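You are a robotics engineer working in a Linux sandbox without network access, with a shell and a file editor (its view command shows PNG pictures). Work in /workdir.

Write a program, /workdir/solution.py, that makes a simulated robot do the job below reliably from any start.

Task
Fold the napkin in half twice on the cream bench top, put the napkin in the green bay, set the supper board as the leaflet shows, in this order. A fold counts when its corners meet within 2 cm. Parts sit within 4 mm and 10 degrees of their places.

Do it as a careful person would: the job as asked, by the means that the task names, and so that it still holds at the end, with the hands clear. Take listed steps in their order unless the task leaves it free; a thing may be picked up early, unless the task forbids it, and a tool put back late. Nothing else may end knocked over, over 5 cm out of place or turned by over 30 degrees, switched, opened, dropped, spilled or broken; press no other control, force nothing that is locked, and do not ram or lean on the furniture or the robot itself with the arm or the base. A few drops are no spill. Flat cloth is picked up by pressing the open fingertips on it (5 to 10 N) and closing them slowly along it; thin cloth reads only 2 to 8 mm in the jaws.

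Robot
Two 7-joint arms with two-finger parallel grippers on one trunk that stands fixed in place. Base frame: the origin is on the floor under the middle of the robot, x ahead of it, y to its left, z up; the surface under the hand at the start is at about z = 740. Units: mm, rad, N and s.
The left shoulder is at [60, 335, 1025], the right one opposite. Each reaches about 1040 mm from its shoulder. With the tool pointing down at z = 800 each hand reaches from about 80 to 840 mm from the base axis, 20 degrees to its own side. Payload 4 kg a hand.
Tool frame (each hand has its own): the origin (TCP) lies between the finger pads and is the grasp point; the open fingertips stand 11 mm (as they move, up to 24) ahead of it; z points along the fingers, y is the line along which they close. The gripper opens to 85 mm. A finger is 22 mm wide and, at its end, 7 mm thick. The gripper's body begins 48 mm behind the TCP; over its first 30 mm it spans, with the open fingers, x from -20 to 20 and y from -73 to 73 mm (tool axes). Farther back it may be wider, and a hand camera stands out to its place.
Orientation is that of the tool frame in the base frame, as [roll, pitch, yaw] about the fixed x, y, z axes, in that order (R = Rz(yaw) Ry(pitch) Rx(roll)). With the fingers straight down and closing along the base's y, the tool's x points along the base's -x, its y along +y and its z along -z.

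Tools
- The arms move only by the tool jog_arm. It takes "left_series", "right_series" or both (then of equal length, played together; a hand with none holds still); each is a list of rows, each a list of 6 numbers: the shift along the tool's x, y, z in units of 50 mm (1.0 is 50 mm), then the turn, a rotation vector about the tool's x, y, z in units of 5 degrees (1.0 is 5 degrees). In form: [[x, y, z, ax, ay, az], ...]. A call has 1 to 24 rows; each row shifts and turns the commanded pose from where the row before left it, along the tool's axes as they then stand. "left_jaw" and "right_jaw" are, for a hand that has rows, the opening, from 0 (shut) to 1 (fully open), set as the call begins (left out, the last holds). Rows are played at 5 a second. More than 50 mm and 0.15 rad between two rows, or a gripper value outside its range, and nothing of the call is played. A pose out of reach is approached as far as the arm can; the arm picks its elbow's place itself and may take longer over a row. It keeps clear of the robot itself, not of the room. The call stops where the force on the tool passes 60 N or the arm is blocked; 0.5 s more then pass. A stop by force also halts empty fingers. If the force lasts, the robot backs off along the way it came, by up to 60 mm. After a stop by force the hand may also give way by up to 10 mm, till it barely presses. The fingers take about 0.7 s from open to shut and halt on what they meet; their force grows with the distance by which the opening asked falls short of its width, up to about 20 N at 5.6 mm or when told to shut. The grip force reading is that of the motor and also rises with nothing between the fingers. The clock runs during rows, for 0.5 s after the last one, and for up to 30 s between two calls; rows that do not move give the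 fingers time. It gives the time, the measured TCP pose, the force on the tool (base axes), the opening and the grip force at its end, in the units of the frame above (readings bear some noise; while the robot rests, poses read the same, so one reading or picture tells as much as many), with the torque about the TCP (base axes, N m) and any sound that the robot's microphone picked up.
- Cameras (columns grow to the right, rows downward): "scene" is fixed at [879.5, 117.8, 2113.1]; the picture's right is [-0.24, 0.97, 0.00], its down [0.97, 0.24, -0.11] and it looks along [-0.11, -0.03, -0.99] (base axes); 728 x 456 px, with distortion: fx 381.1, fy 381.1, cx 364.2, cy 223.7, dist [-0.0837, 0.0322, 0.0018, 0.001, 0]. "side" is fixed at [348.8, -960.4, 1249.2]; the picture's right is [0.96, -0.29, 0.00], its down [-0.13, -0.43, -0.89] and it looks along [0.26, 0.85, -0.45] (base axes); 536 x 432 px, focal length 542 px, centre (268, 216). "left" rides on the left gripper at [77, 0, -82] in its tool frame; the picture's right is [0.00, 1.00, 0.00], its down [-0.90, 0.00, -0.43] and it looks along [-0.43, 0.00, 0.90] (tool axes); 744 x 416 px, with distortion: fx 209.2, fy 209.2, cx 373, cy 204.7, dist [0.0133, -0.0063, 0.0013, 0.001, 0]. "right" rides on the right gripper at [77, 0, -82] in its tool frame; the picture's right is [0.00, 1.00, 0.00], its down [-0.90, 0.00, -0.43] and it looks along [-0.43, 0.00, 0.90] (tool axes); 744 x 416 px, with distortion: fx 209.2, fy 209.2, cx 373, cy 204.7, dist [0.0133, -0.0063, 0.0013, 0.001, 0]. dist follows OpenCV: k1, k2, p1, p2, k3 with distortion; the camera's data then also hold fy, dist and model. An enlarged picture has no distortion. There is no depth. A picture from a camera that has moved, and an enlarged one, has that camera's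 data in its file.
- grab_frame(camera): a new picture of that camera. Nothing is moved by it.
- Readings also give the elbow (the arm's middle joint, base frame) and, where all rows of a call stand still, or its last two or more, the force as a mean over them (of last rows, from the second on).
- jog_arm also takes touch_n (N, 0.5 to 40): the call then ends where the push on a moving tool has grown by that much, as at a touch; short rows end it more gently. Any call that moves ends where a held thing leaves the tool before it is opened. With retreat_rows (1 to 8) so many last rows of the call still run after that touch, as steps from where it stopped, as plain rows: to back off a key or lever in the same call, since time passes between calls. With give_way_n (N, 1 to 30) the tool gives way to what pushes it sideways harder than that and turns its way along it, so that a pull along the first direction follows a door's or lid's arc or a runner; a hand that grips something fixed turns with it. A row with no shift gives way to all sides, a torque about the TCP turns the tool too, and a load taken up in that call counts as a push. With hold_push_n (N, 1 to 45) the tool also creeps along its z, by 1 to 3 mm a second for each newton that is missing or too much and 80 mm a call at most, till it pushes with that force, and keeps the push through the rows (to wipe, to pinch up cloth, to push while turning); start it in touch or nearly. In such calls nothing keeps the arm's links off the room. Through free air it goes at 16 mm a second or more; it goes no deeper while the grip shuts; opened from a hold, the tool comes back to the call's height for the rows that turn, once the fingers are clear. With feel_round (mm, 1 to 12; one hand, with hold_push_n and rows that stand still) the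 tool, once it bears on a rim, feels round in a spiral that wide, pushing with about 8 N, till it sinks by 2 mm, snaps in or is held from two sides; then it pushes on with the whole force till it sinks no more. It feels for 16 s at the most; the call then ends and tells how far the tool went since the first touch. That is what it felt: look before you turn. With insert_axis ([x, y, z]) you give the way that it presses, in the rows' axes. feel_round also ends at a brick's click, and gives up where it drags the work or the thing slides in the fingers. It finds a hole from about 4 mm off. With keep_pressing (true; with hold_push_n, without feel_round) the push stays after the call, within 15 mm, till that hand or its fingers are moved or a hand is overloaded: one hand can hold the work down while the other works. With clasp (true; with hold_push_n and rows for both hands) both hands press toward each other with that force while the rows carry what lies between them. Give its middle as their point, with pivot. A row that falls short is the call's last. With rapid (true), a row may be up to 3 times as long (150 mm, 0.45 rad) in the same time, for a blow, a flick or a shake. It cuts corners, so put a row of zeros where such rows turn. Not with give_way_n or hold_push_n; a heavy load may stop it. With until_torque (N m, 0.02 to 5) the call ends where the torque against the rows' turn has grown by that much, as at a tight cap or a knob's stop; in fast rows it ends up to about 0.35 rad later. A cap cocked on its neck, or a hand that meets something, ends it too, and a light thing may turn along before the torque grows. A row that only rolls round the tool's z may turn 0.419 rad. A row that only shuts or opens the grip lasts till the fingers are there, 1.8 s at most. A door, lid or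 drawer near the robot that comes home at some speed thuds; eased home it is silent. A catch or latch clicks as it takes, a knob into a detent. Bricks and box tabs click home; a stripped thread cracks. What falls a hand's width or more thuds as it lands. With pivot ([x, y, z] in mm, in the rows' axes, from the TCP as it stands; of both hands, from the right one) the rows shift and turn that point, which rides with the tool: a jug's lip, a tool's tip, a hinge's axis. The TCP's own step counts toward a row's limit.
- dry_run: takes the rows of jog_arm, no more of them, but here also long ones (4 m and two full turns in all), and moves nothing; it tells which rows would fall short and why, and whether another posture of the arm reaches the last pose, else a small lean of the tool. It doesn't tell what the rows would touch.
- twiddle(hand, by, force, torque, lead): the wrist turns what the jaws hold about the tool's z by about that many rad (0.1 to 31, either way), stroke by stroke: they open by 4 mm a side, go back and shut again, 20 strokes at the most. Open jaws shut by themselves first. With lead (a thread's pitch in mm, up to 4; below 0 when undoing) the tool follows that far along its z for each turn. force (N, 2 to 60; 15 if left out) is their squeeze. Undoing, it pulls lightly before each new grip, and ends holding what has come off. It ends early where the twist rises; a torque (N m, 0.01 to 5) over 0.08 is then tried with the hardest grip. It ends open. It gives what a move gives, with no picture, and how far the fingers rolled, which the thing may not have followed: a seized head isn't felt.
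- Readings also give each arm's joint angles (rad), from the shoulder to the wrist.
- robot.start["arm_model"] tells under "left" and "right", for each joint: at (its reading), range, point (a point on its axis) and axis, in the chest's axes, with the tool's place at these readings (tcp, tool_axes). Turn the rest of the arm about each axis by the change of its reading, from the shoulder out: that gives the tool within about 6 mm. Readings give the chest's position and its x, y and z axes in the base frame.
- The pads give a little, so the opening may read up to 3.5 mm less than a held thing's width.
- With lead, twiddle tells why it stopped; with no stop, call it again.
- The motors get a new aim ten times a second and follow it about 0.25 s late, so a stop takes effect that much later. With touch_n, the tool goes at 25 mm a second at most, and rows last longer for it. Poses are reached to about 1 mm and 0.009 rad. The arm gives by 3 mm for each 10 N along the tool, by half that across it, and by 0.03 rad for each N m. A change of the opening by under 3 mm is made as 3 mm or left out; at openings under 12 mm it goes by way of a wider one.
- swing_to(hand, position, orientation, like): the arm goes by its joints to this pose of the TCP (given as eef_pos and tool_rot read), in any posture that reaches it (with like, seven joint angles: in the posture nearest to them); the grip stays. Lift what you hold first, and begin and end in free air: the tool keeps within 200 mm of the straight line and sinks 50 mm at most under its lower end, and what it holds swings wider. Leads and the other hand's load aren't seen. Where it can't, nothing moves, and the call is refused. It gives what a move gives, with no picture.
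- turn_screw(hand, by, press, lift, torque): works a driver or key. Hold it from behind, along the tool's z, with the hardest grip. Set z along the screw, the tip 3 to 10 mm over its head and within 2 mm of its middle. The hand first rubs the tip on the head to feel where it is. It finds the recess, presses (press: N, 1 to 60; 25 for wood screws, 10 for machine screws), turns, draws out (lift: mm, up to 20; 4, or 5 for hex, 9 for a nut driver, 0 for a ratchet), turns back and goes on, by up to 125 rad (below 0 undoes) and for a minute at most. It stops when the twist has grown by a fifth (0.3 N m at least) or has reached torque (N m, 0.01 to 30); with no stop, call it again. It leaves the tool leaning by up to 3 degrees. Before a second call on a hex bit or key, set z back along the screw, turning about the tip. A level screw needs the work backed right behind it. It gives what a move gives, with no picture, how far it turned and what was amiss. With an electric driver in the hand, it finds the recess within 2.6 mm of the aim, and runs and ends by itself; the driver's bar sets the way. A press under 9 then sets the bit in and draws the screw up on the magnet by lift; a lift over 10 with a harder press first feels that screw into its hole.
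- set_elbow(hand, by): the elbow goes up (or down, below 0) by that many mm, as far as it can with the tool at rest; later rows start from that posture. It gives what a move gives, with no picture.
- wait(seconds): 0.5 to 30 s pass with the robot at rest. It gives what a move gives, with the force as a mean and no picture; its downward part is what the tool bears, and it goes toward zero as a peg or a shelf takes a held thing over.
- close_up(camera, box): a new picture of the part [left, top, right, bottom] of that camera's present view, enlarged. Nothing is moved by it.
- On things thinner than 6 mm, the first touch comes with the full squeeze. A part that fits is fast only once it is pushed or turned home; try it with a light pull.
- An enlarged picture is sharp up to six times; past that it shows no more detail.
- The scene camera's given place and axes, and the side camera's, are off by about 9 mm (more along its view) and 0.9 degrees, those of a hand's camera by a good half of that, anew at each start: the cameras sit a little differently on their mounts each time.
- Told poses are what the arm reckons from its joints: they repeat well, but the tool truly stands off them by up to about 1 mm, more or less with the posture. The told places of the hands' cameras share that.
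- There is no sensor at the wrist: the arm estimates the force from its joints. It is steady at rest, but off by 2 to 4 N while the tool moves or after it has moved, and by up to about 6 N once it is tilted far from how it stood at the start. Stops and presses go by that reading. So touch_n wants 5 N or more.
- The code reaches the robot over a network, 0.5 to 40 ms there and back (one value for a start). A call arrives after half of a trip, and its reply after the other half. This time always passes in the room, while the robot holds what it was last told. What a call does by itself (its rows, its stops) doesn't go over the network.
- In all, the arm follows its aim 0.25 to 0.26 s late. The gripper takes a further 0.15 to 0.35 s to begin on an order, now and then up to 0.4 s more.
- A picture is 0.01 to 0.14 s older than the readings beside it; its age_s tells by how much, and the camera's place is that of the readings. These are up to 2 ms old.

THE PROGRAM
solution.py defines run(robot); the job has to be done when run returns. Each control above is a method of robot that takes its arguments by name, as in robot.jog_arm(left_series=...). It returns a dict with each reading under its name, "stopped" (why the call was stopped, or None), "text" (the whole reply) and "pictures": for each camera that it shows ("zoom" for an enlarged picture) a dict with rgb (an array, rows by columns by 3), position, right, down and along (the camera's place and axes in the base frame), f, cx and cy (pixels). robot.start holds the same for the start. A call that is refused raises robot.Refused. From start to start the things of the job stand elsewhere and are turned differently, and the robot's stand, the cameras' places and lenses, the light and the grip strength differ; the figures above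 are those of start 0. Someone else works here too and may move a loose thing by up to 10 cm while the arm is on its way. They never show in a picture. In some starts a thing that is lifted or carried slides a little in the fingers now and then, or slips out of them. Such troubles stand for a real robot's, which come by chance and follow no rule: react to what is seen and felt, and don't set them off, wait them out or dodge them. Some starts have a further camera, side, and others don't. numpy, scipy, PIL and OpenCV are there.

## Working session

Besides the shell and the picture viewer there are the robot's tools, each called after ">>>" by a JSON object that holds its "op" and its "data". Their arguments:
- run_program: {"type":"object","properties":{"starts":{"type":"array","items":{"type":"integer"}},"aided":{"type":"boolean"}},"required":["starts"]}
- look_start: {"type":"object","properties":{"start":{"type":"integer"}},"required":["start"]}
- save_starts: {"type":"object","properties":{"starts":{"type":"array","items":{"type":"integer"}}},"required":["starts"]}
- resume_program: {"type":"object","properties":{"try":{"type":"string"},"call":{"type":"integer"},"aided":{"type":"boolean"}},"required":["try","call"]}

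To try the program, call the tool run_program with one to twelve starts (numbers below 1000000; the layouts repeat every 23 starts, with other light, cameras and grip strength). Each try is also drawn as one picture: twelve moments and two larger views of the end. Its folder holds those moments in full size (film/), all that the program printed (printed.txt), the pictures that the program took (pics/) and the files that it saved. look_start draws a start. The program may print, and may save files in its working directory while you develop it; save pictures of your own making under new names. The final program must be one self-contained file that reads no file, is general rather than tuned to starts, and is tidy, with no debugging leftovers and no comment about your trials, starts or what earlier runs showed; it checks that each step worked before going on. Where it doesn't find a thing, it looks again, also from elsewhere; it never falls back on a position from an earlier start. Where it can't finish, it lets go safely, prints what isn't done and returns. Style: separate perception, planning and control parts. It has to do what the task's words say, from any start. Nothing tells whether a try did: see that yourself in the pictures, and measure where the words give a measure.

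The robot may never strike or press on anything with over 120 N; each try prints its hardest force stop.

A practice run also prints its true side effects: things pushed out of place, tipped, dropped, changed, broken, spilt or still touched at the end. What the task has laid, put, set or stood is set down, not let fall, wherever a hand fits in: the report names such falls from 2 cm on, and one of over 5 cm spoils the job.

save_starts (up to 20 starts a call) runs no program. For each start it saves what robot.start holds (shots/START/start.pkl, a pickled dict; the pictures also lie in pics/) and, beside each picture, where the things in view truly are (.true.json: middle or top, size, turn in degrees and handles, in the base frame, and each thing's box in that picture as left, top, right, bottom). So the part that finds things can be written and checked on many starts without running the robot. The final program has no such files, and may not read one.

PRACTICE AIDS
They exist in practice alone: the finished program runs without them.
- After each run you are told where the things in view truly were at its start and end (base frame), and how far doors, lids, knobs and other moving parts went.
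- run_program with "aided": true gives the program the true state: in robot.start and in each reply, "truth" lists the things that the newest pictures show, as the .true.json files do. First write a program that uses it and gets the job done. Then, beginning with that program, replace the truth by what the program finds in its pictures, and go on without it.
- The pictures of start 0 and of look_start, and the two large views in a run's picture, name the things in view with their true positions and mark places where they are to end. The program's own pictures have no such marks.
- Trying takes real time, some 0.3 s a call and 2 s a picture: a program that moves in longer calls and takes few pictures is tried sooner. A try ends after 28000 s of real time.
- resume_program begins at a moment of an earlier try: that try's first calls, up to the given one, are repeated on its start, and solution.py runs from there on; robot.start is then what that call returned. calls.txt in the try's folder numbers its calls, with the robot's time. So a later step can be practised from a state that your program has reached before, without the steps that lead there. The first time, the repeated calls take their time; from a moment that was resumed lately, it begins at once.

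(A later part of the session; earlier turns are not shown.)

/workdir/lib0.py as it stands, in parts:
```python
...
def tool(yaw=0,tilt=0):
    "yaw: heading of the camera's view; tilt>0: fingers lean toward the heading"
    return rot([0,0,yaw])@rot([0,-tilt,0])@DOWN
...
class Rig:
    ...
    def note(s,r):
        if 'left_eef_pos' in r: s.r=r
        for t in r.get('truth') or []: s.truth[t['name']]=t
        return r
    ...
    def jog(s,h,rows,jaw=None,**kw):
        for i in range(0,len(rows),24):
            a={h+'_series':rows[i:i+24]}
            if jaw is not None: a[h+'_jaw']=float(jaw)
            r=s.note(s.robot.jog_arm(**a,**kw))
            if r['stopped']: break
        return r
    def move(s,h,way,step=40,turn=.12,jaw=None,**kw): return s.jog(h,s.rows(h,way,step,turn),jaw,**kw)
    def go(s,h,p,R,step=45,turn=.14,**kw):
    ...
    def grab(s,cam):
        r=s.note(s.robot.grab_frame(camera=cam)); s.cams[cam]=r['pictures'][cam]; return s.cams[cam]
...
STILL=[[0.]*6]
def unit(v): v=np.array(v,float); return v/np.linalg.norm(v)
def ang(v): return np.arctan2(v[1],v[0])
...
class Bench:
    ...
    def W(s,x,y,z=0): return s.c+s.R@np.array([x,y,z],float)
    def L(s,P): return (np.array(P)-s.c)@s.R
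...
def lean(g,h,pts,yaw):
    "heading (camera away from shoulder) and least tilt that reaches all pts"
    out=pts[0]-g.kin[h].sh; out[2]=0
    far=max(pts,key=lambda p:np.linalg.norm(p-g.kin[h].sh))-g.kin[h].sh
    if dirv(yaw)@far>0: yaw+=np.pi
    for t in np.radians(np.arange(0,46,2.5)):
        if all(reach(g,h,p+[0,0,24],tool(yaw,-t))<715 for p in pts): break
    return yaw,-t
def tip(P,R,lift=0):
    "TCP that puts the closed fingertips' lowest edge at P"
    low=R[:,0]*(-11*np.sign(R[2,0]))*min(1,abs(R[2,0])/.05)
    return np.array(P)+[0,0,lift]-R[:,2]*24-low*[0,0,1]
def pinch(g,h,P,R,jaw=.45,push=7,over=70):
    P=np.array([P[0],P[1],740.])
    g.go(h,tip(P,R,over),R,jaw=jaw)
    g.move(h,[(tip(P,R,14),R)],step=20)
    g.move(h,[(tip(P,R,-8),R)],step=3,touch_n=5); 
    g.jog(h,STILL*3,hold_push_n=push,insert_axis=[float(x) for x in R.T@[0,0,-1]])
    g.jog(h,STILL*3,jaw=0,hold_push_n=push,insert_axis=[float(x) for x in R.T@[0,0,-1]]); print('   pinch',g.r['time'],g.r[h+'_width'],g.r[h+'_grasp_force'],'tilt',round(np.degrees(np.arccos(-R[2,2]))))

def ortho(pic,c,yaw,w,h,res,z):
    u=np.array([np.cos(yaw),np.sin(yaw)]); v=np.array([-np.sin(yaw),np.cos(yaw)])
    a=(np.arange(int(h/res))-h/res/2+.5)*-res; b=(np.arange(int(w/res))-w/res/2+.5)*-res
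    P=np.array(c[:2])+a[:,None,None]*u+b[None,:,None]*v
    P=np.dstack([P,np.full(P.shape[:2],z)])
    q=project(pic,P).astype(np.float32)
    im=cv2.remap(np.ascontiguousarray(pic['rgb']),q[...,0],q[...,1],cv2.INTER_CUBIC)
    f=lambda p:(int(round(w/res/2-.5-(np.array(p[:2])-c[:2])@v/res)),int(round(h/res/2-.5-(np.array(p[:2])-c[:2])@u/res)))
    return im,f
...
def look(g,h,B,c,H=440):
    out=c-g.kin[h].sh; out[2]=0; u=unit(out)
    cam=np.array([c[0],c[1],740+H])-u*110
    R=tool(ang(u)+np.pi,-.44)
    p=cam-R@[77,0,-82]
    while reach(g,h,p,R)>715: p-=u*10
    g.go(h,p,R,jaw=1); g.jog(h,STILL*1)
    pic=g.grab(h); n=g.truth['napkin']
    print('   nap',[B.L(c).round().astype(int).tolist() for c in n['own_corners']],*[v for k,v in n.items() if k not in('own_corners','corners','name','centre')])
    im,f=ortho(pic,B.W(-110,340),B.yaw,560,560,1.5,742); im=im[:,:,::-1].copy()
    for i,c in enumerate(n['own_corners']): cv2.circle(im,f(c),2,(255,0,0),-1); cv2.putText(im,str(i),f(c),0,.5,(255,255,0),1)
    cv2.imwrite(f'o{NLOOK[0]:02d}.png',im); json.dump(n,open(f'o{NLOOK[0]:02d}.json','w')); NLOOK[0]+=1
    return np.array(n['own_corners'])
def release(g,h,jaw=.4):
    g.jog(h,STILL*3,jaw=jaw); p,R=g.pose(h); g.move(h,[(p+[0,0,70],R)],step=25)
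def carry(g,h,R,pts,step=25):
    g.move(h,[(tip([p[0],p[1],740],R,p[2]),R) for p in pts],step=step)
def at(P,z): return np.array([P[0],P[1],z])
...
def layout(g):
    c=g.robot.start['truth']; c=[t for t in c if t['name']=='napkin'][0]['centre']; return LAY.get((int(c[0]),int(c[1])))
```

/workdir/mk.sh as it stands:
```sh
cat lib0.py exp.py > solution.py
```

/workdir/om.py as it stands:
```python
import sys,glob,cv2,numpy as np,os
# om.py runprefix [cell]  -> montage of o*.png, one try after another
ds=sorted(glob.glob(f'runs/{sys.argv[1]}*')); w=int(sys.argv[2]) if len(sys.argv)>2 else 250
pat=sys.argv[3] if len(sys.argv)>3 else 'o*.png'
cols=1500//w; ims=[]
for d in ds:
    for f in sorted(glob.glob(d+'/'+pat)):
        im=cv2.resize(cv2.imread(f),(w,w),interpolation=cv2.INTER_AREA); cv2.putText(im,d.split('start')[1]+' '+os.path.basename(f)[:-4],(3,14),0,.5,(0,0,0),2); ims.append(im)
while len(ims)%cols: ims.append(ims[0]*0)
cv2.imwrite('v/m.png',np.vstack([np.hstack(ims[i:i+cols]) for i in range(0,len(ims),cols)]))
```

View /workdir/v/m.png

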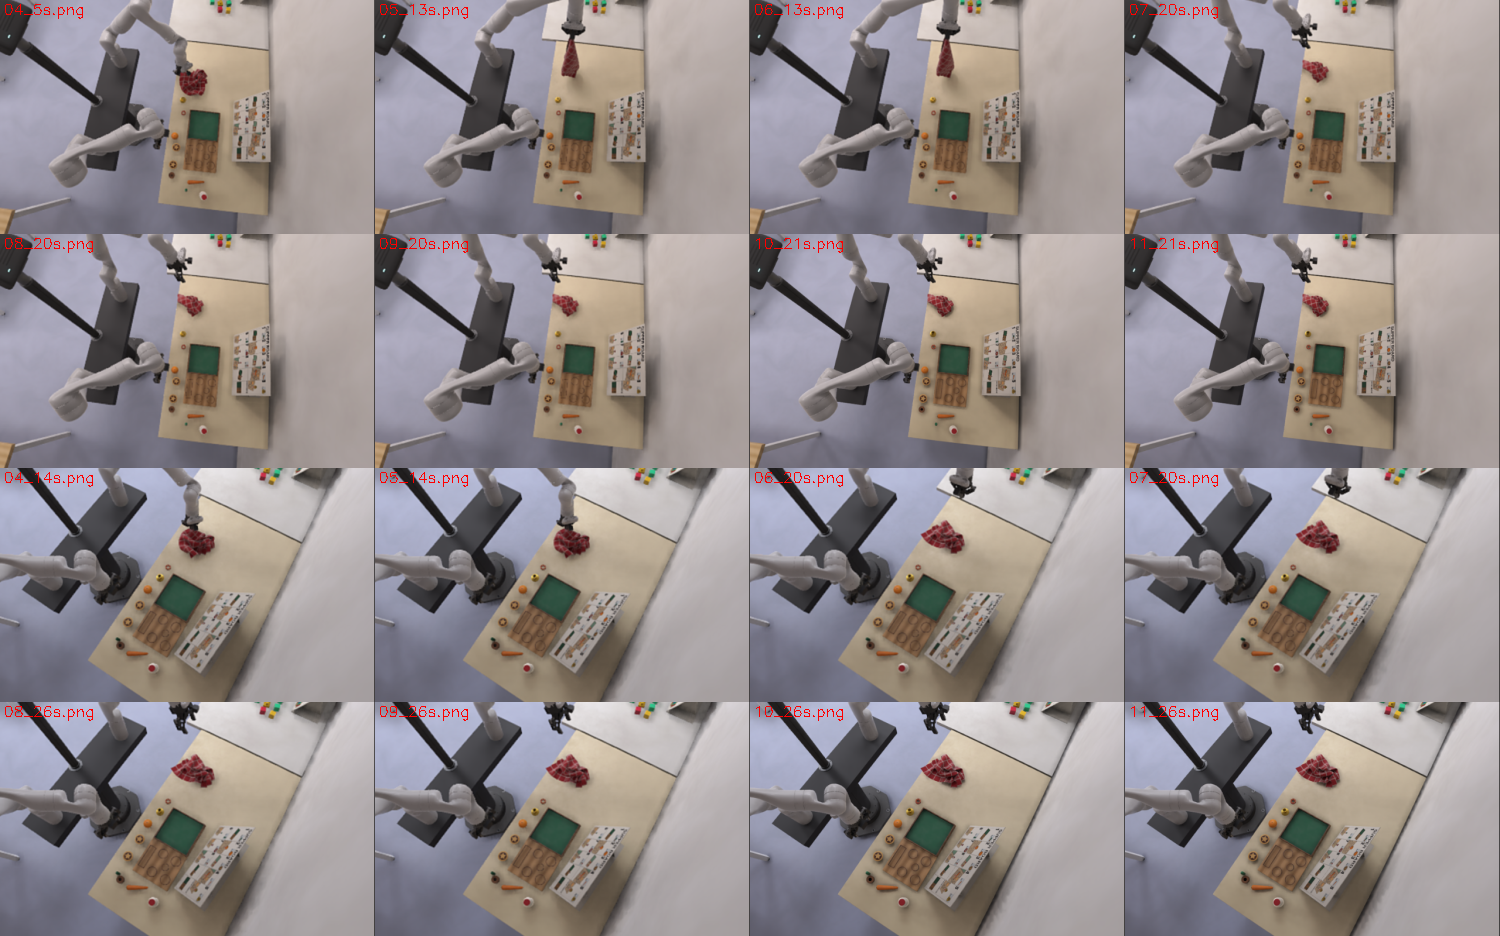

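```bash
cd /workdir; python3 - <<'E'
s=open('lib0.py').read()
a=s.index('def pinch('); b=s.index('def ortho(')
s=s[:a]+'''def pinch(g,h,P,R,jaw=.5,push=7,over=70,tries=3,nudge=None):
    P=np.array([P[0],P[1],740.]); ax=[float(x) for x in R.T@[0,0,-1]]
    g.go(h,tip(P,R,over),R,jaw=jaw)
    for k in range(tries):
        g.move(h,[(tip(P,R,12),R)],step=25,jaw=jaw)
        g.move(h,[(tip(P,R,-12),R)],step=3,touch_n=5)
        g.jog(h,STILL*2,hold_push_n=push,insert_axis=ax); t=g.r['time']
        g.jog(h,STILL*2,jaw=0,hold_push_n=push,insert_axis=ax); t=g.r['time']-t
        g.move(h,[(tip(P,R,12),R)],step=6)
        print('   pinch',round(t,1),g.r[h+'_width'],g.r[h+'_grasp_force'],'tilt',round(np.degrees(np.arccos(-R[2,2]))))
        if g.r[h+'_width']>.6: return True
        if nudge is not None: P=P+nudge
        g.jog(h,STILL,jaw=jaw)
    return False
'''+s[b:]
s=s.replace("pic=g.grab(h); n=g.truth['napkin']","g.grab(h) if h not in g.cams else None; pic=g.note(g.robot.close_up(camera=h,box=[150,0,594,248]))['pictures']['zoom']; g.pic=pic; n=g.truth['napkin']")
s=s.replace("""    g.move(h,[(tip([p[0],p[1],740],R,p[2]),R) for p in pts],step=step)""","""    r=g.move(h,[(tip([p[0],p[1],740],R,p[2]),R) for p in pts],step=step)
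    if r['stopped']: print('   STOP',r['stopped'][:90],g.r[h+'_width'])""")
s+='''
def redmask(im):
    im=im.astype(np.float32); m=((im[...,0]-im[...,1])/(im[...,0]+im[...,1]+10)>.25)&(im[...,1]<im[...,2]*1.25)
    return cv2.morphologyEx(m.astype(np.uint8),cv2.MORPH_CLOSE,np.ones((9,9),np.uint8))
def inward(g,c,r=45):
    im,_=ortho(g.pic,np.array(c),0,2*r,2*r,1,742); m=redmask(im); y,x=np.mgrid[:2*r,:2*r]-r+.5; k=(x*x+y*y<r*r)
    m=(m>0)&k
    if not m.any(): return np.array([1.,0,0]),0
    return unit([-y[m].mean(),-x[m].mean(),0]),m.sum()/k.sum()
def grip_corner(g,h,c,pts,inset=33):
    d,fr=inward(g,c); P=at(c+d*inset,740); best=None
    for da in (0,.4,-.4,.78,-.78):
        yaw,t=lean(g,h,[P]+[at(p,740+p[2]) for p in pts],ang(d)+da); cost=-t+abs(da)*.4
        if best is None or cost<best[0]: best=(cost,tool(yaw,t))
    R=best[1]
    return (P,R,d) if pinch(g,h,P,R,nudge=d*5) else (None,None,None)
def square(C,L=312):
    c=C[:,:2].mean(0); z=(C[:,0]-c[0])+1j*(C[:,1]-c[1]); k=np.exp(-1j*np.pi/2*np.arange(4)); a=np.angle((z/k).sum())
    q=L/2**.5*np.exp(1j*a)*k
    return c,np.stack([q.real,q.imag],1)
'''
open('lib0.py','w').write(s)
E
cat > exp.py <<'E'
def run(robot):
    g=Rig(robot); h='left'; t0=time.time(); B=Bench(g.truth['cream bench top']); k=layout(g)
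    V=lambda x,y,z: at(B.W(x,y),z)
    C=look(g,h,B,B.W(-150,320))
    var={3:'A',9:'A',16:'B',2:'B',10:'C',22:'C',8:'D',12:'D'}[k]; print(var)
    pts={'A':[V(-335,330,240),V(-335,440,160),V(-270,570,25),V(-260,570,3)],
         'B':[V(-250,300,390),V(-220,300,390),V(-170,570,25),V(-170,575,3)],
         'C':[V(-440,330,40),V(-430,450,40),V(-320,570,25),V(-200,575,25),V(-200,575,3)],
         'D':[V(-335,560,60),V(-335,560,170),V(-290,560,3)]}[var]
    P,R,d=grip_corner(g,h,C[3],pts[-1:])
    carry(g,h,R,[at(P,25)]+pts); release(g,h)
    C=look(g,h,B,B.W(-150,360))
    for it in range(4):
        c,q=square(C); T=np.array([-150,370.]); ext=np.abs(q@B.R[:2,:2]).max(0)
        T=np.clip(B.L(at(c,740))[:2],[-325+ext[0],140+ext[1]],[100-ext[0],585-ext[1]]); T=B.W(*T)[:2]
        fr=[inward(g,x)[1] for x in C]; e=np.linalg.norm(C[:,:2]-T-q,axis=1)
        print('  fr',np.round(fr,2).tolist(),'e',e.round())
        ok=[i for i in range(4) if .12<fr[i]<.5 and C[i,2]>735]
        if not ok or g.truth['napkin']['lies_open']>.97: break
        i=max(ok,key=lambda i:e[i]); u=unit(q[i]); Q=T+q[i]+u*(-33+12)
        P,R,d=grip_corner(g,h,C[i],[at(Q,0)])
        if P is not None: carry(g,h,R,[at(P,25),at(Q,25),at(Q,3)])
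        release(g,h); C=look(g,h,B,B.W(-150,360))
    print('real',time.time()-t0)
E
sh mk.sh
```

```text
(no output)
```

>>> {"op": "run_program", "data": {"starts": [3,9,16,2,10,22,8,12], "aided": true}}

```text
start 3: the program ran to its end; ended at 111 s after 64 calls; force stops 0; side effects: none; picture: runs/011_start3/film.png
truly, at the start (base frame, mm): napkin middle [642.0, 238.0, 754.0], its own corners [[662.0, 276.0, 741.0], [729.0, 235.0, 741.0], [664.0, 151.0, 741.0], [513.0, 302.0, 741.0]], 36% lying open; cream bench top top [840.0, -20.0, 740.0], turned -90.0 degrees; green bay top [730.0, -90.0, 752.0], turned -90.0 degrees; milk bottle middle [767.0, -539.0, 786.0], turned 11.0 degrees; candle holder middle [565.0, 82.0, 757.0], turned 68.0 degrees; clementine middle [542.0, -185.0, 760.0], turned -102.0 degrees; mince pie middle [561.0, -258.0, 751.0], turned -92.0 degrees; mince pie middle [555.0, -371.0, 751.0], turned -87.0 degrees; candle middle [657.0, -518.0, 766.0], turned 120.0 degrees; candle ring middle [580.0, -13.0, 744.0], turned -16.0 degrees; carrot middle [715.0, -464.0, 749.0], turned 7.0 degrees; candle rest middle [555.0, -440.0, 748.0], turned -90.0 degrees; supper board middle [730.0, -190.0, 753.0], turned -90.0 degrees
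truly, at the end (base frame, mm): napkin middle [624.0, 439.0, 747.0], its own corners [[605.0, 337.0, 740.0], [466.0, 342.0, 713.0], [512.0, 557.0, 741.0], [784.0, 535.0, 742.0]], 54% lying open; cream bench top top [840.0, -20.0, 740.0], turned -90.0 degrees; green bay top [730.0, -90.0, 752.0], turned -90.0 degrees; milk bottle middle [767.0, -539.0, 786.0], turned 11.0 degrees; candle holder middle [565.0, 82.0, 757.0], turned 68.0 degrees; clementine middle [542.0, -185.0, 760.0], turned -102.0 degrees; mince pie middle [561.0, -258.0, 751.0], turned -92.0 degrees; mince pie middle [555.0, -371.0, 751.0], turned -87.0 degrees; candle middle [657.0, -518.0, 766.0], turned 120.0 degrees; candle ring middle [580.0, -13.0, 744.0], turned -16.0 degrees; carrot middle [715.0, -464.0, 749.0], turned 7.0 degrees; candle rest middle [555.0, -440.0, 748.0], turned -90.0 degrees; supper board middle [730.0, -190.0, 753.0], turned -90.0 degrees
   nap [[-178, 296, 1], [-111, 255, 1], [-176, 171, 1], [-327, 322, 1]] 792.0 0.36
A
   pinch 2.9 1.7 24.7 tilt 0
   nap [[-259, 326, 1], [-229, 219, 1], [-348, 410, -117], [-285, 581, 13]] 783.0 0.41
solution.py:87: RuntimeWarning: invalid value encountered in divide
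  def unit(v): v=np.array(v,float); return v/np.linalg.norm(v)
  fr [1.0, 0.21, 0.58, 0.12] e [360. 121.  32. 179.]
   pinch 5.7 3.2 9.6 tilt 0
   nap [[-241, 384, 1], [-299, 289, 1], [-324, 532, 1], [-65, 579, 31]] 782.0 0.48
  fr [1.0, 0.26, 0.45, 0.13] e [255.  31.  53.  56.]
   pinch 5.7 3.5 6.3 tilt 18
   nap [[-198, 419, 1], [-271, 336, 1], [-253, 584, 1], [-3, 597, 23]] 780.0 0.48
  fr [0.98, 0.27, 0.4, 0.1] e [263.  80.  24.  69.]
   pinch 5.7 2.0 25.6 tilt 0
   nap [[-236, 358, 1], [-326, 258, 2], [-310, 508, 1], [-46, 544, 23]] 776.0 0.49
  fr [1.0, 0.23, 0.4, 0.09] e [248.  16.  78.  61.]
   pinch 5.7 2.0 25.8 tilt 0
   nap [[-235, 357, 0], [-374, 362, -27], [-328, 577, 1], [-56, 555, 2]] 777.0 0.54
real 380.93345499038696

start 9: the program ran to its end; ended at 114 s after 64 calls; force stops 0; side effects: none; picture: runs/011_start9/film.png
truly, at the start (base frame, mm): napkin middle [692.0, 393.0, 757.0], its own corners [[718.0, 434.0, 741.0], [776.0, 372.0, 752.0], [712.0, 326.0, 741.0], [578.0, 474.0, 741.0]], 32% lying open; cream bench top top [840.0, 130.0, 740.0], turned -90.0 degrees; green bay top [730.0, 60.0, 752.0], turned -90.0 degrees; milk bottle middle [576.0, -398.0, 786.0], turned -138.0 degrees; candle holder middle [544.0, 67.0, 757.0], turned -37.0 degrees; clementine middle [568.0, -17.0, 760.0], turned -148.0 degrees; mince pie middle [576.0, -121.0, 751.0], turned 172.0 degrees; mince pie middle [695.0, -391.0, 751.0], turned -126.0 degrees; candle middle [843.0, -342.0, 766.0], turned 44.0 degrees; candle ring middle [605.0, 215.0, 744.0], turned 100.0 degrees; carrot middle [681.0, -294.0, 749.0], turned 10.0 degrees; candle rest middle [555.0, -290.0, 748.0], turned -90.0 degrees; supper board middle [730.0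, -40.0, 753.0], turned -90.0 degrees
truly, at the end (base frame, mm): napkin middle [670.0, 476.0, 748.0], its own corners [[642.0, 426.0, 741.0], [702.0, 274.0, 741.0], [498.0, 488.0, 741.0], [730.0, 676.0, 765.0]], 55% lying open; cream bench top top [840.0, 130.0, 740.0], turned -90.0 degrees; green bay top [730.0, 60.0, 752.0], turned -90.0 degrees; milk bottle middle [576.0, -398.0, 786.0], turned -138.0 degrees; candle holder middle [544.0, 67.0, 757.0], turned -37.0 degrees; clementine middle [568.0, -17.0, 760.0], turned -148.0 degrees; mince pie middle [576.0, -121.0, 751.0], turned 172.0 degrees; mince pie middle [695.0, -391.0, 751.0], turned -126.0 degrees; candle middle [843.0, -342.0, 766.0], turned 44.0 degrees; candle ring middle [605.0, 215.0, 744.0], turned 100.0 degrees; carrot middle [681.0, -294.0, 749.0], turned 10.0 degrees; candle rest middle [555.0, -290.0, 748.0], turned -90.0 degrees
   nap [[-122, 304, 1], [-64, 242, 12], [-128, 196, 1], [-262, 344, 1]] 791.0 0.32
A
   pinch 5.7 2.2 32.3 tilt 0
   nap [[-251, 335, 1], [-159, 249, 1], [-347, 365, -88], [-259, 602, 12]] 799.0 0.46
solution.py:87: RuntimeWarning: invalid value encountered in divide
  def unit(v): v=np.array(v,float); return v/np.linalg.norm(v)
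  fr [1.0, 0.19, 0.6, 0.3] e [357. 125.  34. 108.]
   pinch 5.7 2.2 10.6 tilt 0
   nap [[-181, 268, 1], [-74, 142, 2], [-358, 227, 0], [-256, 518, 1]] 776.0 0.56
  fr [1.0, 0.23, 0.07, 0.29] e [309.  36.  48.  62.]
   pinch 5.8 2.5 9.5 tilt 0
   nap [[-195, 290, 1], [-103, 150, 2], [-368, 316, -6], [-192, 555, 21]] 774.0 0.57
  fr [1.0, 0.19, 0.19, 0.36] e [309.  13.  35.  54.]
   pinch 1.7 2.2 32.1 tilt 12
   nap [[-201, 329, 1], [-126, 177, 1], [-348, 399, 1], [-118, 590, 24]] 773.0 0.56
  fr [1.0, 0.17, 0.22, 0.39] e [301.  37.  11.  30.]
   pinch 2.5 2.2 33.1 tilt 0
   nap [[-198, 296, 1], [-138, 144, 1], [-342, 358, 1], [-110, 546, 25]] 776.0 0.55
real 370.1121027469635

start 16: the program ran to its end; ended at 121 s after 64 calls; force stops 0; side effects: none; picture: runs/011_start16/film.png
truly, at the start (base frame, mm): napkin middle [653.0, 305.0, 755.0], its own corners [[686.0, 340.0, 740.0], [725.0, 260.0, 745.0], [661.0, 202.0, 741.0], [544.0, 399.0, 741.0]], 34% lying open; cream bench top top [840.0, 30.0, 740.0], turned -90.0 degrees; green bay top [730.0, -40.0, 752.0], turned -90.0 degrees; milk bottle middle [809.0, -423.0, 786.0], turned -115.0 degrees; candle holder middle [572.0, 5.0, 757.0], turned 126.0 degrees; clementine middle [555.0, -91.0, 760.0], turned -69.0 degrees; mince pie middle [566.0, -188.0, 751.0], turned 15.0 degrees; mince pie middle [564.0, -297.0, 751.0], turned -47.0 degrees; candle middle [573.0, -398.0, 766.0], turned 118.0 degrees; candle ring middle [577.0, 83.0, 744.0], turned 88.0 degrees; carrot middle [697.0, -406.0, 749.0], turned 31.0 degrees; candle rest middle [597.0, -418.0, 748.0], turned -116.0 degrees; supper board middle [730.0, -140.0, 753.0], turned -90.0 degrees
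truly, at the end (base frame, mm): napkin middle [565.0, 384.0, 749.0], its own corners [[547.0, 314.0, 741.0], [620.0, 270.0, 741.0], [519.0, 297.0, 745.0], [461.0, 480.0, 685.0]], 31% lying open; cream bench top top [840.0, 30.0, 740.0], turned -90.0 degrees; green bay top [730.0, -40.0, 752.0], turned -90.0 degrees; milk bottle middle [809.0, -423.0, 786.0], turned -115.0 degrees; candle holder middle [572.0, 5.0, 757.0], turned 126.0 degrees; clementine middle [555.0, -91.0, 760.0], turned -69.0 degrees; mince pie middle [566.0, -188.0, 751.0], turned 15.0 degrees; mince pie middle [564.0, -297.0, 751.0], turned -47.0 degrees; candle middle [573.0, -398.0, 766.0], turned 118.0 degrees; candle ring middle [577.0, 83.0, 744.0], turned 88.0 degrees; carrot middle [697.0, -406.0, 749.0], turned 31.0 degrees; candle rest middle [597.0, -418.0, 748.0], turned -116.0 degrees; supper board middle [730.0, -140.0, 753.0], turned -90.0 degrees
   nap [[-154, 310, 0], [-115, 230, 5], [-179, 172, 1], [-296, 369, 1]] 789.0 0.34
B
   pinch 2.5 1.6 23.4 tilt 0
   nap [[-273, 383, 7], [-174, 295, 1], [-252, 391, 5], [-185, 607, 10]] 785.0 0.35
  fr [0.14, 0.52, 0.4, 0.2] e [373. 161.  94.  66.]
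   pinch 5.7 2.8 10.2 tilt 35
   nap [[44, 336, 1], [11, 276, 1], [54, 358, 57], [-21, 522, 13]] 814.0 0.28
  fr [0.29, 0.11, 0.32, 0.13] e [ 68. 180. 395. 126.]
   pinch 2.5 4.0 24.0 tilt 32
   nap [[-378, 343, 8], [-357, 277, -38], [-353, 359, 54], [-292, 549, 12]] 805.0 0.29
  fr [0.17, 0.32, 0.52, 0.2] e [474. 206.  90. 248.]
   pinch 2.9 4.0 23.6 tilt 28
   nap [[42, 311, 2], [7, 268, 1], [42, 340, 39], [-21, 476, 12]] 815.0 0.28
  fr [0.45, 0.12, 0.49, 0.11] e [ 76. 181. 384. 144.]
   pinch 3.5 3.6 24.1 tilt 30
   nap [[-293, 284, 1], [-220, 240, 1], [-321, 267, 5], [-379, 450, -55]] 781.0 0.31
real 442.28866744041443

start 2: the program ran to its end; ended at 107 s after 64 calls; force stops 0; side effects: none; picture: runs/011_start2/film.png
truly, at the start (base frame, mm): napkin middle [653.0, 288.0, 755.0], its own corners [[676.0, 315.0, 741.0], [737.0, 261.0, 741.0], [672.0, 187.0, 741.0], [540.0, 365.0, 741.0]], 32% lying open; cream bench top top [840.0, 30.0, 740.0], turned -90.0 degrees; green bay top [730.0, -40.0, 752.0], turned -90.0 degrees; milk bottle middle [766.0, -468.0, 786.0], turned -176.0 degrees; candle holder middle [545.0, -58.0, 757.0], turned -55.0 degrees; clementine middle [576.0, 104.0, 760.0], turned 109.0 degrees; mince pie middle [565.0, -148.0, 751.0], turned -52.0 degrees; mince pie middle [569.0, -241.0, 751.0], turned -81.0 degrees; candle middle [594.0, -491.0, 766.0], turned 140.0 degrees; candle ring middle [688.0, 112.0, 744.0], turned -69.0 degrees; carrot middle [694.0, -386.0, 749.0], turned -1.0 degrees; candle rest middle [555.0, -390.0, 748.0], turned -90.0 degrees; supper board middle [730.0, -140.0, 753.0], turned -90.0 degrees
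truly, at the end (base frame, mm): napkin middle [879.0, 373.0, 749.0], its own corners [[770.0, 352.0, 741.0], [816.0, 243.0, 741.0], [876.0, 366.0, 741.0], [813.0, 491.0, 741.0]], 35% lying open; cream bench top top [840.0, 30.0, 740.0], turned -90.0 degrees; green bay top [730.0, -40.0, 752.0], turned -90.0 degrees; milk bottle middle [766.0, -468.0, 786.0], turned -176.0 degrees; candle holder middle [545.0, -58.0, 757.0], turned -55.0 degrees; clementine middle [576.0, 104.0, 760.0], turned 109.0 degrees; mince pie middle [565.0, -148.0, 751.0], turned -52.0 degrees; mince pie middle [569.0, -241.0, 751.0], turned -81.0 degrees; candle middle [594.0, -491.0, 766.0], turned 140.0 degrees; candle ring middle [688.0, 112.0, 744.0], turned -69.0 degrees; carrot middle [694.0, -386.0, 749.0], turned -1.0 degrees; candle rest middle [555.0, -390.0, 748.0], turned -90.0 degrees; supper board middle [730.0, -140.0, 753.0], turned -90.0 degrees
   nap [[-164, 285, 1], [-103, 231, 1], [-168, 157, 1], [-300, 335, 1]] 789.0 0.32
B
   pinch 2.5 1.5 19.8 tilt 0
   nap [[-224, 421, 0], [-200, 259, 1], [-203, 405, 1], [-190, 605, 0]] 779.0 0.44
  fr [0.81, 0.56, 0.97, 0.21] e [328. 142. 145.  68.]
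   pinch 2.3 8.7 20.1 tilt 0
   nap [[-221, 432, 0], [-200, 259, 1], [-200, 416, 1], [-152, 600, 5]] 780.0 0.44
  fr [0.79, 0.53, 0.98, 0.22] e [333. 127. 142.  56.]
   pinch 1.8 9.1 17.5 tilt 12
   nap [[-216, 442, 0], [-201, 259, 1], [-196, 425, 1], [-127, 583, 1]] 779.0 0.44
  fr [0.75, 0.47, 0.97, 0.33] e [336. 116. 139.  51.]
   pinch 5.7 2.3 3.4 tilt 0
   nap [[-215, 331, 1], [-172, 129, 1], [-189, 311, 1], [-147, 488, 1]] 778.0 0.41
  fr [0.49, 0.36, 0.87, 0.15] e [316.  49. 161.  98.]
   pinch 5.7 2.7 20.0 tilt 37
   nap [[-70, 322, 1], [-24, 213, 1], [36, 336, 1], [-27, 461, 1]] 776.0 0.35
real 348.68226528167725

start 10: the program ran to its end; ended at 28 s after 16 calls; force stops 0; side effects: napkin on the floor; picture: runs/011_start10/film.png
truly, at the start (base frame, mm): napkin middle [674.0, 239.0, 755.0], its own corners [[711.0, 274.0, 741.0], [757.0, 208.0, 752.0], [683.0, 139.0, 741.0], [564.0, 319.0, 741.0]], 35% lying open; cream bench top top [840.0, 30.0, 740.0], turned -90.0 degrees; green bay top [762.0, -252.0, 752.0], turned 93.0 degrees; milk bottle middle [644.0, -483.0, 786.0], turned -134.0 degrees; candle holder middle [562.0, -15.0, 757.0], turned -120.0 degrees; clementine middle [575.0, -113.0, 760.0], turned -84.0 degrees; mince pie middle [586.0, -213.0, 751.0], turned -72.0 degrees; mince pie middle [574.0, -307.0, 751.0], turned -66.0 degrees; candle middle [839.0, -455.0, 766.0], turned 6.0 degrees; candle ring middle [534.0, 66.0, 744.0], turned 114.0 degrees; carrot middle [667.0, -416.0, 749.0], turned -1.0 degrees; candle rest middle [555.0, -390.0, 748.0], turned -90.0 degrees
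truly, at the end (base frame, mm): napkin middle [506.0, 552.0, 19.0], its own corners [[439.0, 398.0, 1.0], [508.0, 598.0, 1.0], [478.0, 685.0, 18.0], [576.0, 558.0, 3.0]], 24% lying open; cream bench top top [840.0, 30.0, 740.0], turned -90.0 degrees; green bay top [762.0, -252.0, 752.0], turned 93.0 degrees; milk bottle middle [644.0, -483.0, 786.0], turned -134.0 degrees; candle holder middle [562.0, -15.0, 757.0], turned -120.0 degrees; clementine middle [575.0, -113.0, 760.0], turned -84.0 degrees; mince pie middle [586.0, -213.0, 751.0], turned -72.0 degrees; mince pie middle [574.0, -307.0, 751.0], turned -66.0 degrees; candle middle [839.0, -455.0, 766.0], turned 6.0 degrees; candle ring middle [534.0, 66.0, 744.0], turned 114.0 degrees; carrot middle [667.0, -416.0, 749.0], turned -1.0 degrees; candle rest middle [555.0, -390.0, 748.0], turned -90.0 degrees
   nap [[-129, 244, 1], [-83, 178, 12], [-157, 109, 1], [-276, 289, 1]] 788.0 0.35
C
   pinch 2.3 2.0 27.7 tilt 0
   nap [[-401, 368, -739], [-332, 568, -739], [-362, 655, -722], [-264, 528, -737]] 93.0 0.24
  fr [0, 0, 0, 0] e [320. 150. 303. 418.]
real 106.07075214385986

start 22: the program ran to its end; ended at 28 s after 16 calls; force stops 0; side effects: none; picture: runs/011_start22/film.png
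truly, at the start (base frame, mm): napkin middle [679.0, 279.0, 755.0], its own corners [[693.0, 316.0, 741.0], [759.0, 264.0, 741.0], [729.0, 183.0, 741.0], [563.0, 349.0, 741.0]], 32% lying open; cream bench top top [840.0, 30.0, 740.0], turned -90.0 degrees; green bay top [730.0, -40.0, 752.0], turned -90.0 degrees; milk bottle middle [807.0, -398.0, 786.0], turned 10.0 degrees; candle holder middle [546.0, 18.0, 757.0], turned -20.0 degrees; clementine middle [564.0, -260.0, 760.0], turned 80.0 degrees; mince pie middle [555.0, -170.0, 751.0], turned -174.0 degrees; mince pie middle [547.0, -462.0, 751.0], turned 96.0 degrees; candle middle [886.0, -457.0, 766.0], turned 94.0 degrees; candle ring middle [577.0, 118.0, 744.0], turned 115.0 degrees; carrot middle [708.0, -403.0, 749.0], turned -2.0 degrees; candle rest middle [555.0, -390.0, 748.0], turned -90.0 degrees; supper board middle [730.0, -140.0, 753.0], turned -90.0 degrees
truly, at the end (base frame, mm): napkin middle [539.0, 496.0, 714.0], its own corners [[574.0, 379.0, 741.0], [488.0, 344.0, 609.0], [481.0, 653.0, 620.0], [640.0, 639.0, 734.0]], 50% lying open; cream bench top top [840.0, 30.0, 740.0], turned -90.0 degrees; green bay top [730.0, -40.0, 752.0], turned -90.0 degrees; milk bottle middle [807.0, -398.0, 786.0], turned 10.0 degrees; candle holder middle [546.0, 18.0, 757.0], turned -20.0 degrees; clementine middle [564.0, -260.0, 760.0], turned 80.0 degrees; mince pie middle [555.0, -170.0, 751.0], turned -174.0 degrees; mince pie middle [547.0, -462.0, 751.0], turned 96.0 degrees; candle middle [886.0, -457.0, 766.0], turned 94.0 degrees; candle ring middle [577.0, 118.0, 744.0], turned 115.0 degrees; carrot middle [708.0, -403.0, 749.0], turned -2.0 degrees; candle rest middle [555.0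, -390.0, 748.0], turned -90.0 degrees; supper board middle [730.0, -140.0, 753.0], turned -90.0 degrees
   nap [[-147, 286, 1], [-81, 234, 1], [-111, 153, 1], [-277, 319, 1]] 788.0 0.32
C
   pinch 2.8 1.4 40.7 tilt 0
   nap [[-266, 349, 1], [-352, 314, -131], [-359, 623, -120], [-200, 609, -6]] 764.0 0.5
  fr [0.91, 0.26, 0.15, 0.25] e [268.  49.  62. 205.]
real 101.1484694480896

start 8: the program crashed; ended at 58 s after 33 calls; force stops 0; side effects: napkin is still touched; picture: runs/011_start8/film.png
truly, at the start (base frame, mm): napkin middle [660.0, 403.0, 755.0], its own corners [[689.0, 443.0, 741.0], [745.0, 377.0, 743.0], [669.0, 308.0, 741.0], [543.0, 480.0, 741.0]], 37% lying open; cream bench top top [840.0, 130.0, 740.0], turned -90.0 degrees; green bay top [730.0, 60.0, 752.0], turned -90.0 degrees; milk bottle middle [545.0, -205.0, 786.0], turned 152.0 degrees; candle holder middle [557.0, 162.0, 757.0], turned -35.0 degrees; clementine middle [516.0, -15.0, 760.0], turned 139.0 degrees; mince pie middle [545.0, -128.0, 751.0], turned -96.0 degrees; mince pie middle [637.0, -373.0, 751.0], turned 87.0 degrees; candle middle [595.0, 33.0, 766.0], turned 41.0 degrees; candle ring middle [528.0, 69.0, 744.0], turned 59.0 degrees; carrot middle [674.0, -282.0, 749.0], turned -3.0 degrees; candle rest middle [555.0, -290.0, 748.0], turned -90.0 degrees; supper board middle [730.0, -40.0, 753.0], turned -90.0 degrees
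truly, at the end (base frame, mm): napkin middle [659.0, 438.0, 749.0], its own corners [[740.0, 468.0, 740.0], [784.0, 273.0, 742.0], [500.0, 370.0, 741.0], [594.0, 529.0, 781.0]], 54% lying open; cream bench top top [840.0, 130.0, 740.0], turned -90.0 degrees; green bay top [730.0, 60.0, 752.0], turned -90.0 degrees; milk bottle middle [545.0, -205.0, 786.0], turned 152.0 degrees; candle holder middle [557.0, 162.0, 757.0], turned -35.0 degrees; clementine middle [516.0, -15.0, 760.0], turned 139.0 degrees; mince pie middle [545.0, -128.0, 751.0], turned -96.0 degrees; mince pie middle [637.0, -373.0, 751.0], turned 87.0 degrees; candle middle [595.0, 33.0, 766.0], turned 41.0 degrees; candle ring middle [528.0, 69.0, 744.0], turned 59.0 degrees; carrot middle [674.0, -282.0, 749.0], turned -3.0 degrees; candle rest middle [555.0, -290.0, 748.0], turned -90.0 degrees; supper board middle [730.0, -40.0, 753.0], turned -90.0 degrees
   nap [[-151, 313, 1], [-95, 247, 3], [-171, 178, 1], [-297, 350, 1]] 793.0 0.37
D
   pinch 5.8 1.9 2.5 tilt 0
   nap [[-218, 442, 1], [-203, 304, 1], [-334, 470, -100], [-308, 588, 15]] 786.0 0.41
  fr [0.98, 0.2, 0.85, 0.26] e [320. 199. 143. 150.]
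   pinch 2.3 1.9 28.5 tilt 0
   nap [[-100, 337, 1], [-58, 142, 5], [-340, 243, 1], [-256, 414, 15]] 783.0 0.55
  fr [0.98, 0.14, 0.22, 0.26] e [189.  34.  26. 110.]
solution.py:116: RuntimeWarning: invalid value encountered in arccos
  print('   pinch',round(t,1),g.r[h+'_width'],g.r[h+'_grasp_force'],'tilt',round(np.degrees(np.arccos(-R[2,2]))))
Traceback (most recent call last):
  File "solution.py", line 193, in run
    P,R,d=grip_corner(g,h,C[i],[at(Q,0)])
          ~~~~~~~~~~~^^^^^^^^^^^^^^^^^^^^
  File "solution.py", line 168, in grip_corner
    return (P,R,d) if pinch(g,h,P,R,nudge=d*5) else (None,None,None)
                      ~~~~~^^^^^^^^^^^^^^^^^^^
  File "solution.py", line 116, in pinch
    print('   pinch',round(t,1),g.r[h+'_width'],g.r[h+'_grasp_force'],'tilt',round(np.degrees(np.arccos(-R[2,2]))))
                                                                             ~~~~~^^^^^^^^^^^^^^^^^^^^^^^^^^^^^^^^
ValueError: cannot convert float NaN to integer

start 12: the program ran to its end; ended at 114 s after 63 calls; force stops 0; side effects: none; picture: runs/011_start12/film.png
truly, at the start (base frame, mm): napkin middle [661.0, 313.0, 756.0], its own corners [[699.0, 333.0, 741.0], [721.0, 259.0, 745.0], [661.0, 201.0, 741.0], [578.0, 415.0, 741.0]], 32% lying open; cream bench top top [840.0, 30.0, 740.0], turned -90.0 degrees; green bay top [730.0, -40.0, 752.0], turned -90.0 degrees; milk bottle middle [887.0, -368.0, 786.0], turned 152.0 degrees; candle holder middle [542.0, -38.0, 757.0], turned 69.0 degrees; clementine middle [566.0, -192.0, 760.0], turned -112.0 degrees; mince pie middle [614.0, -462.0, 751.0], turned 16.0 degrees; mince pie middle [557.0, -276.0, 751.0], turned -27.0 degrees; candle middle [800.0, -379.0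, 766.0], turned -31.0 degrees; candle ring middle [537.0, 49.0, 744.0], turned 36.0 degrees; carrot middle [656.0, -388.0, 749.0], turned 1.0 degrees; candle rest middle [555.0, -390.0, 748.0], turned -90.0 degrees; supper board middle [730.0, -140.0, 753.0], turned -90.0 degrees
truly, at the end (base frame, mm): napkin middle [683.0, 297.0, 749.0], its own corners [[778.0, 333.0, 741.0], [811.0, 162.0, 741.0], [528.0, 188.0, 746.0], [672.0, 401.0, 770.0]], 58% lying open; cream bench top top [840.0, 30.0, 740.0], turned -90.0 degrees; green bay top [730.0, -40.0, 752.0], turned -90.0 degrees; milk bottle middle [887.0, -368.0, 786.0], turned 152.0 degrees; candle holder middle [542.0, -38.0, 757.0], turned 69.0 degrees; clementine middle [566.0, -192.0, 760.0], turned -112.0 degrees; mince pie middle [614.0, -462.0, 751.0], turned 16.0 degrees; mince pie middle [557.0, -276.0, 751.0], turned -27.0 degrees; candle middle [800.0, -379.0, 766.0], turned -31.0 degrees; candle ring middle [537.0, 49.0, 744.0], turned 36.0 degrees; carrot middle [656.0, -388.0, 749.0], turned 1.0 degrees; candle rest middle [555.0, -390.0, 748.0], turned -90.0 degrees; supper board middle [730.0, -140.0, 753.0], turned -90.0 degrees
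   nap [[-141, 303, 1], [-119, 229, 5], [-179, 171, 1], [-262, 385, 1]] 796.0 0.32
D
   pinch 5.7 2.0 41.2 tilt 0
   nap [[-202, 465, 0], [-236, 277, 1], [-333, 427, -157], [-296, 580, 37]] 778.0 0.48
  fr [0.92, 0.19, 0.77, 0.33] e [306. 209. 106. 132.]
   pinch 2.8 1.6 42.0 tilt 5
   nap [[-99, 342, 1], [-61, 145, 1], [-339, 177, 2], [-213, 401, 34]] 785.0 0.61
  fr [0.94, 0.15, 0.24, 0.52] e [178.  41.  33. 120.]
   pinch 5.7 2.0 15.8 tilt 12
   nap [[-67, 311, 1], [-30, 122, 1], [-298, 149, 2], [-177, 371, 31]] 786.0 0.58
  fr [0.95, 0.11, 0.24, 0.54] e [175.  21.  63. 162.]
   pinch 5.7 2.0 13.4 tilt 0
   nap [[-67, 311, 1], [-66, 100, 1], [-341, 196, 16], [-175, 372, 31]] 784.0 0.58
  fr [0.93, 0.17, 0.09, 0.54] e [190.  49.  66. 179.]
   pinch 2.3 1.6 42.1 tilt 12
   nap [[-62, 303, 1], [-29, 132, 1], [-312, 158, 6], [-168, 371, 30]] 784.0 0.58
real 368.2119915485382
```

```bash
cd /workdir; python3 om.py 011 250 'o0[1-6].png'
```

```text
(no output)
```

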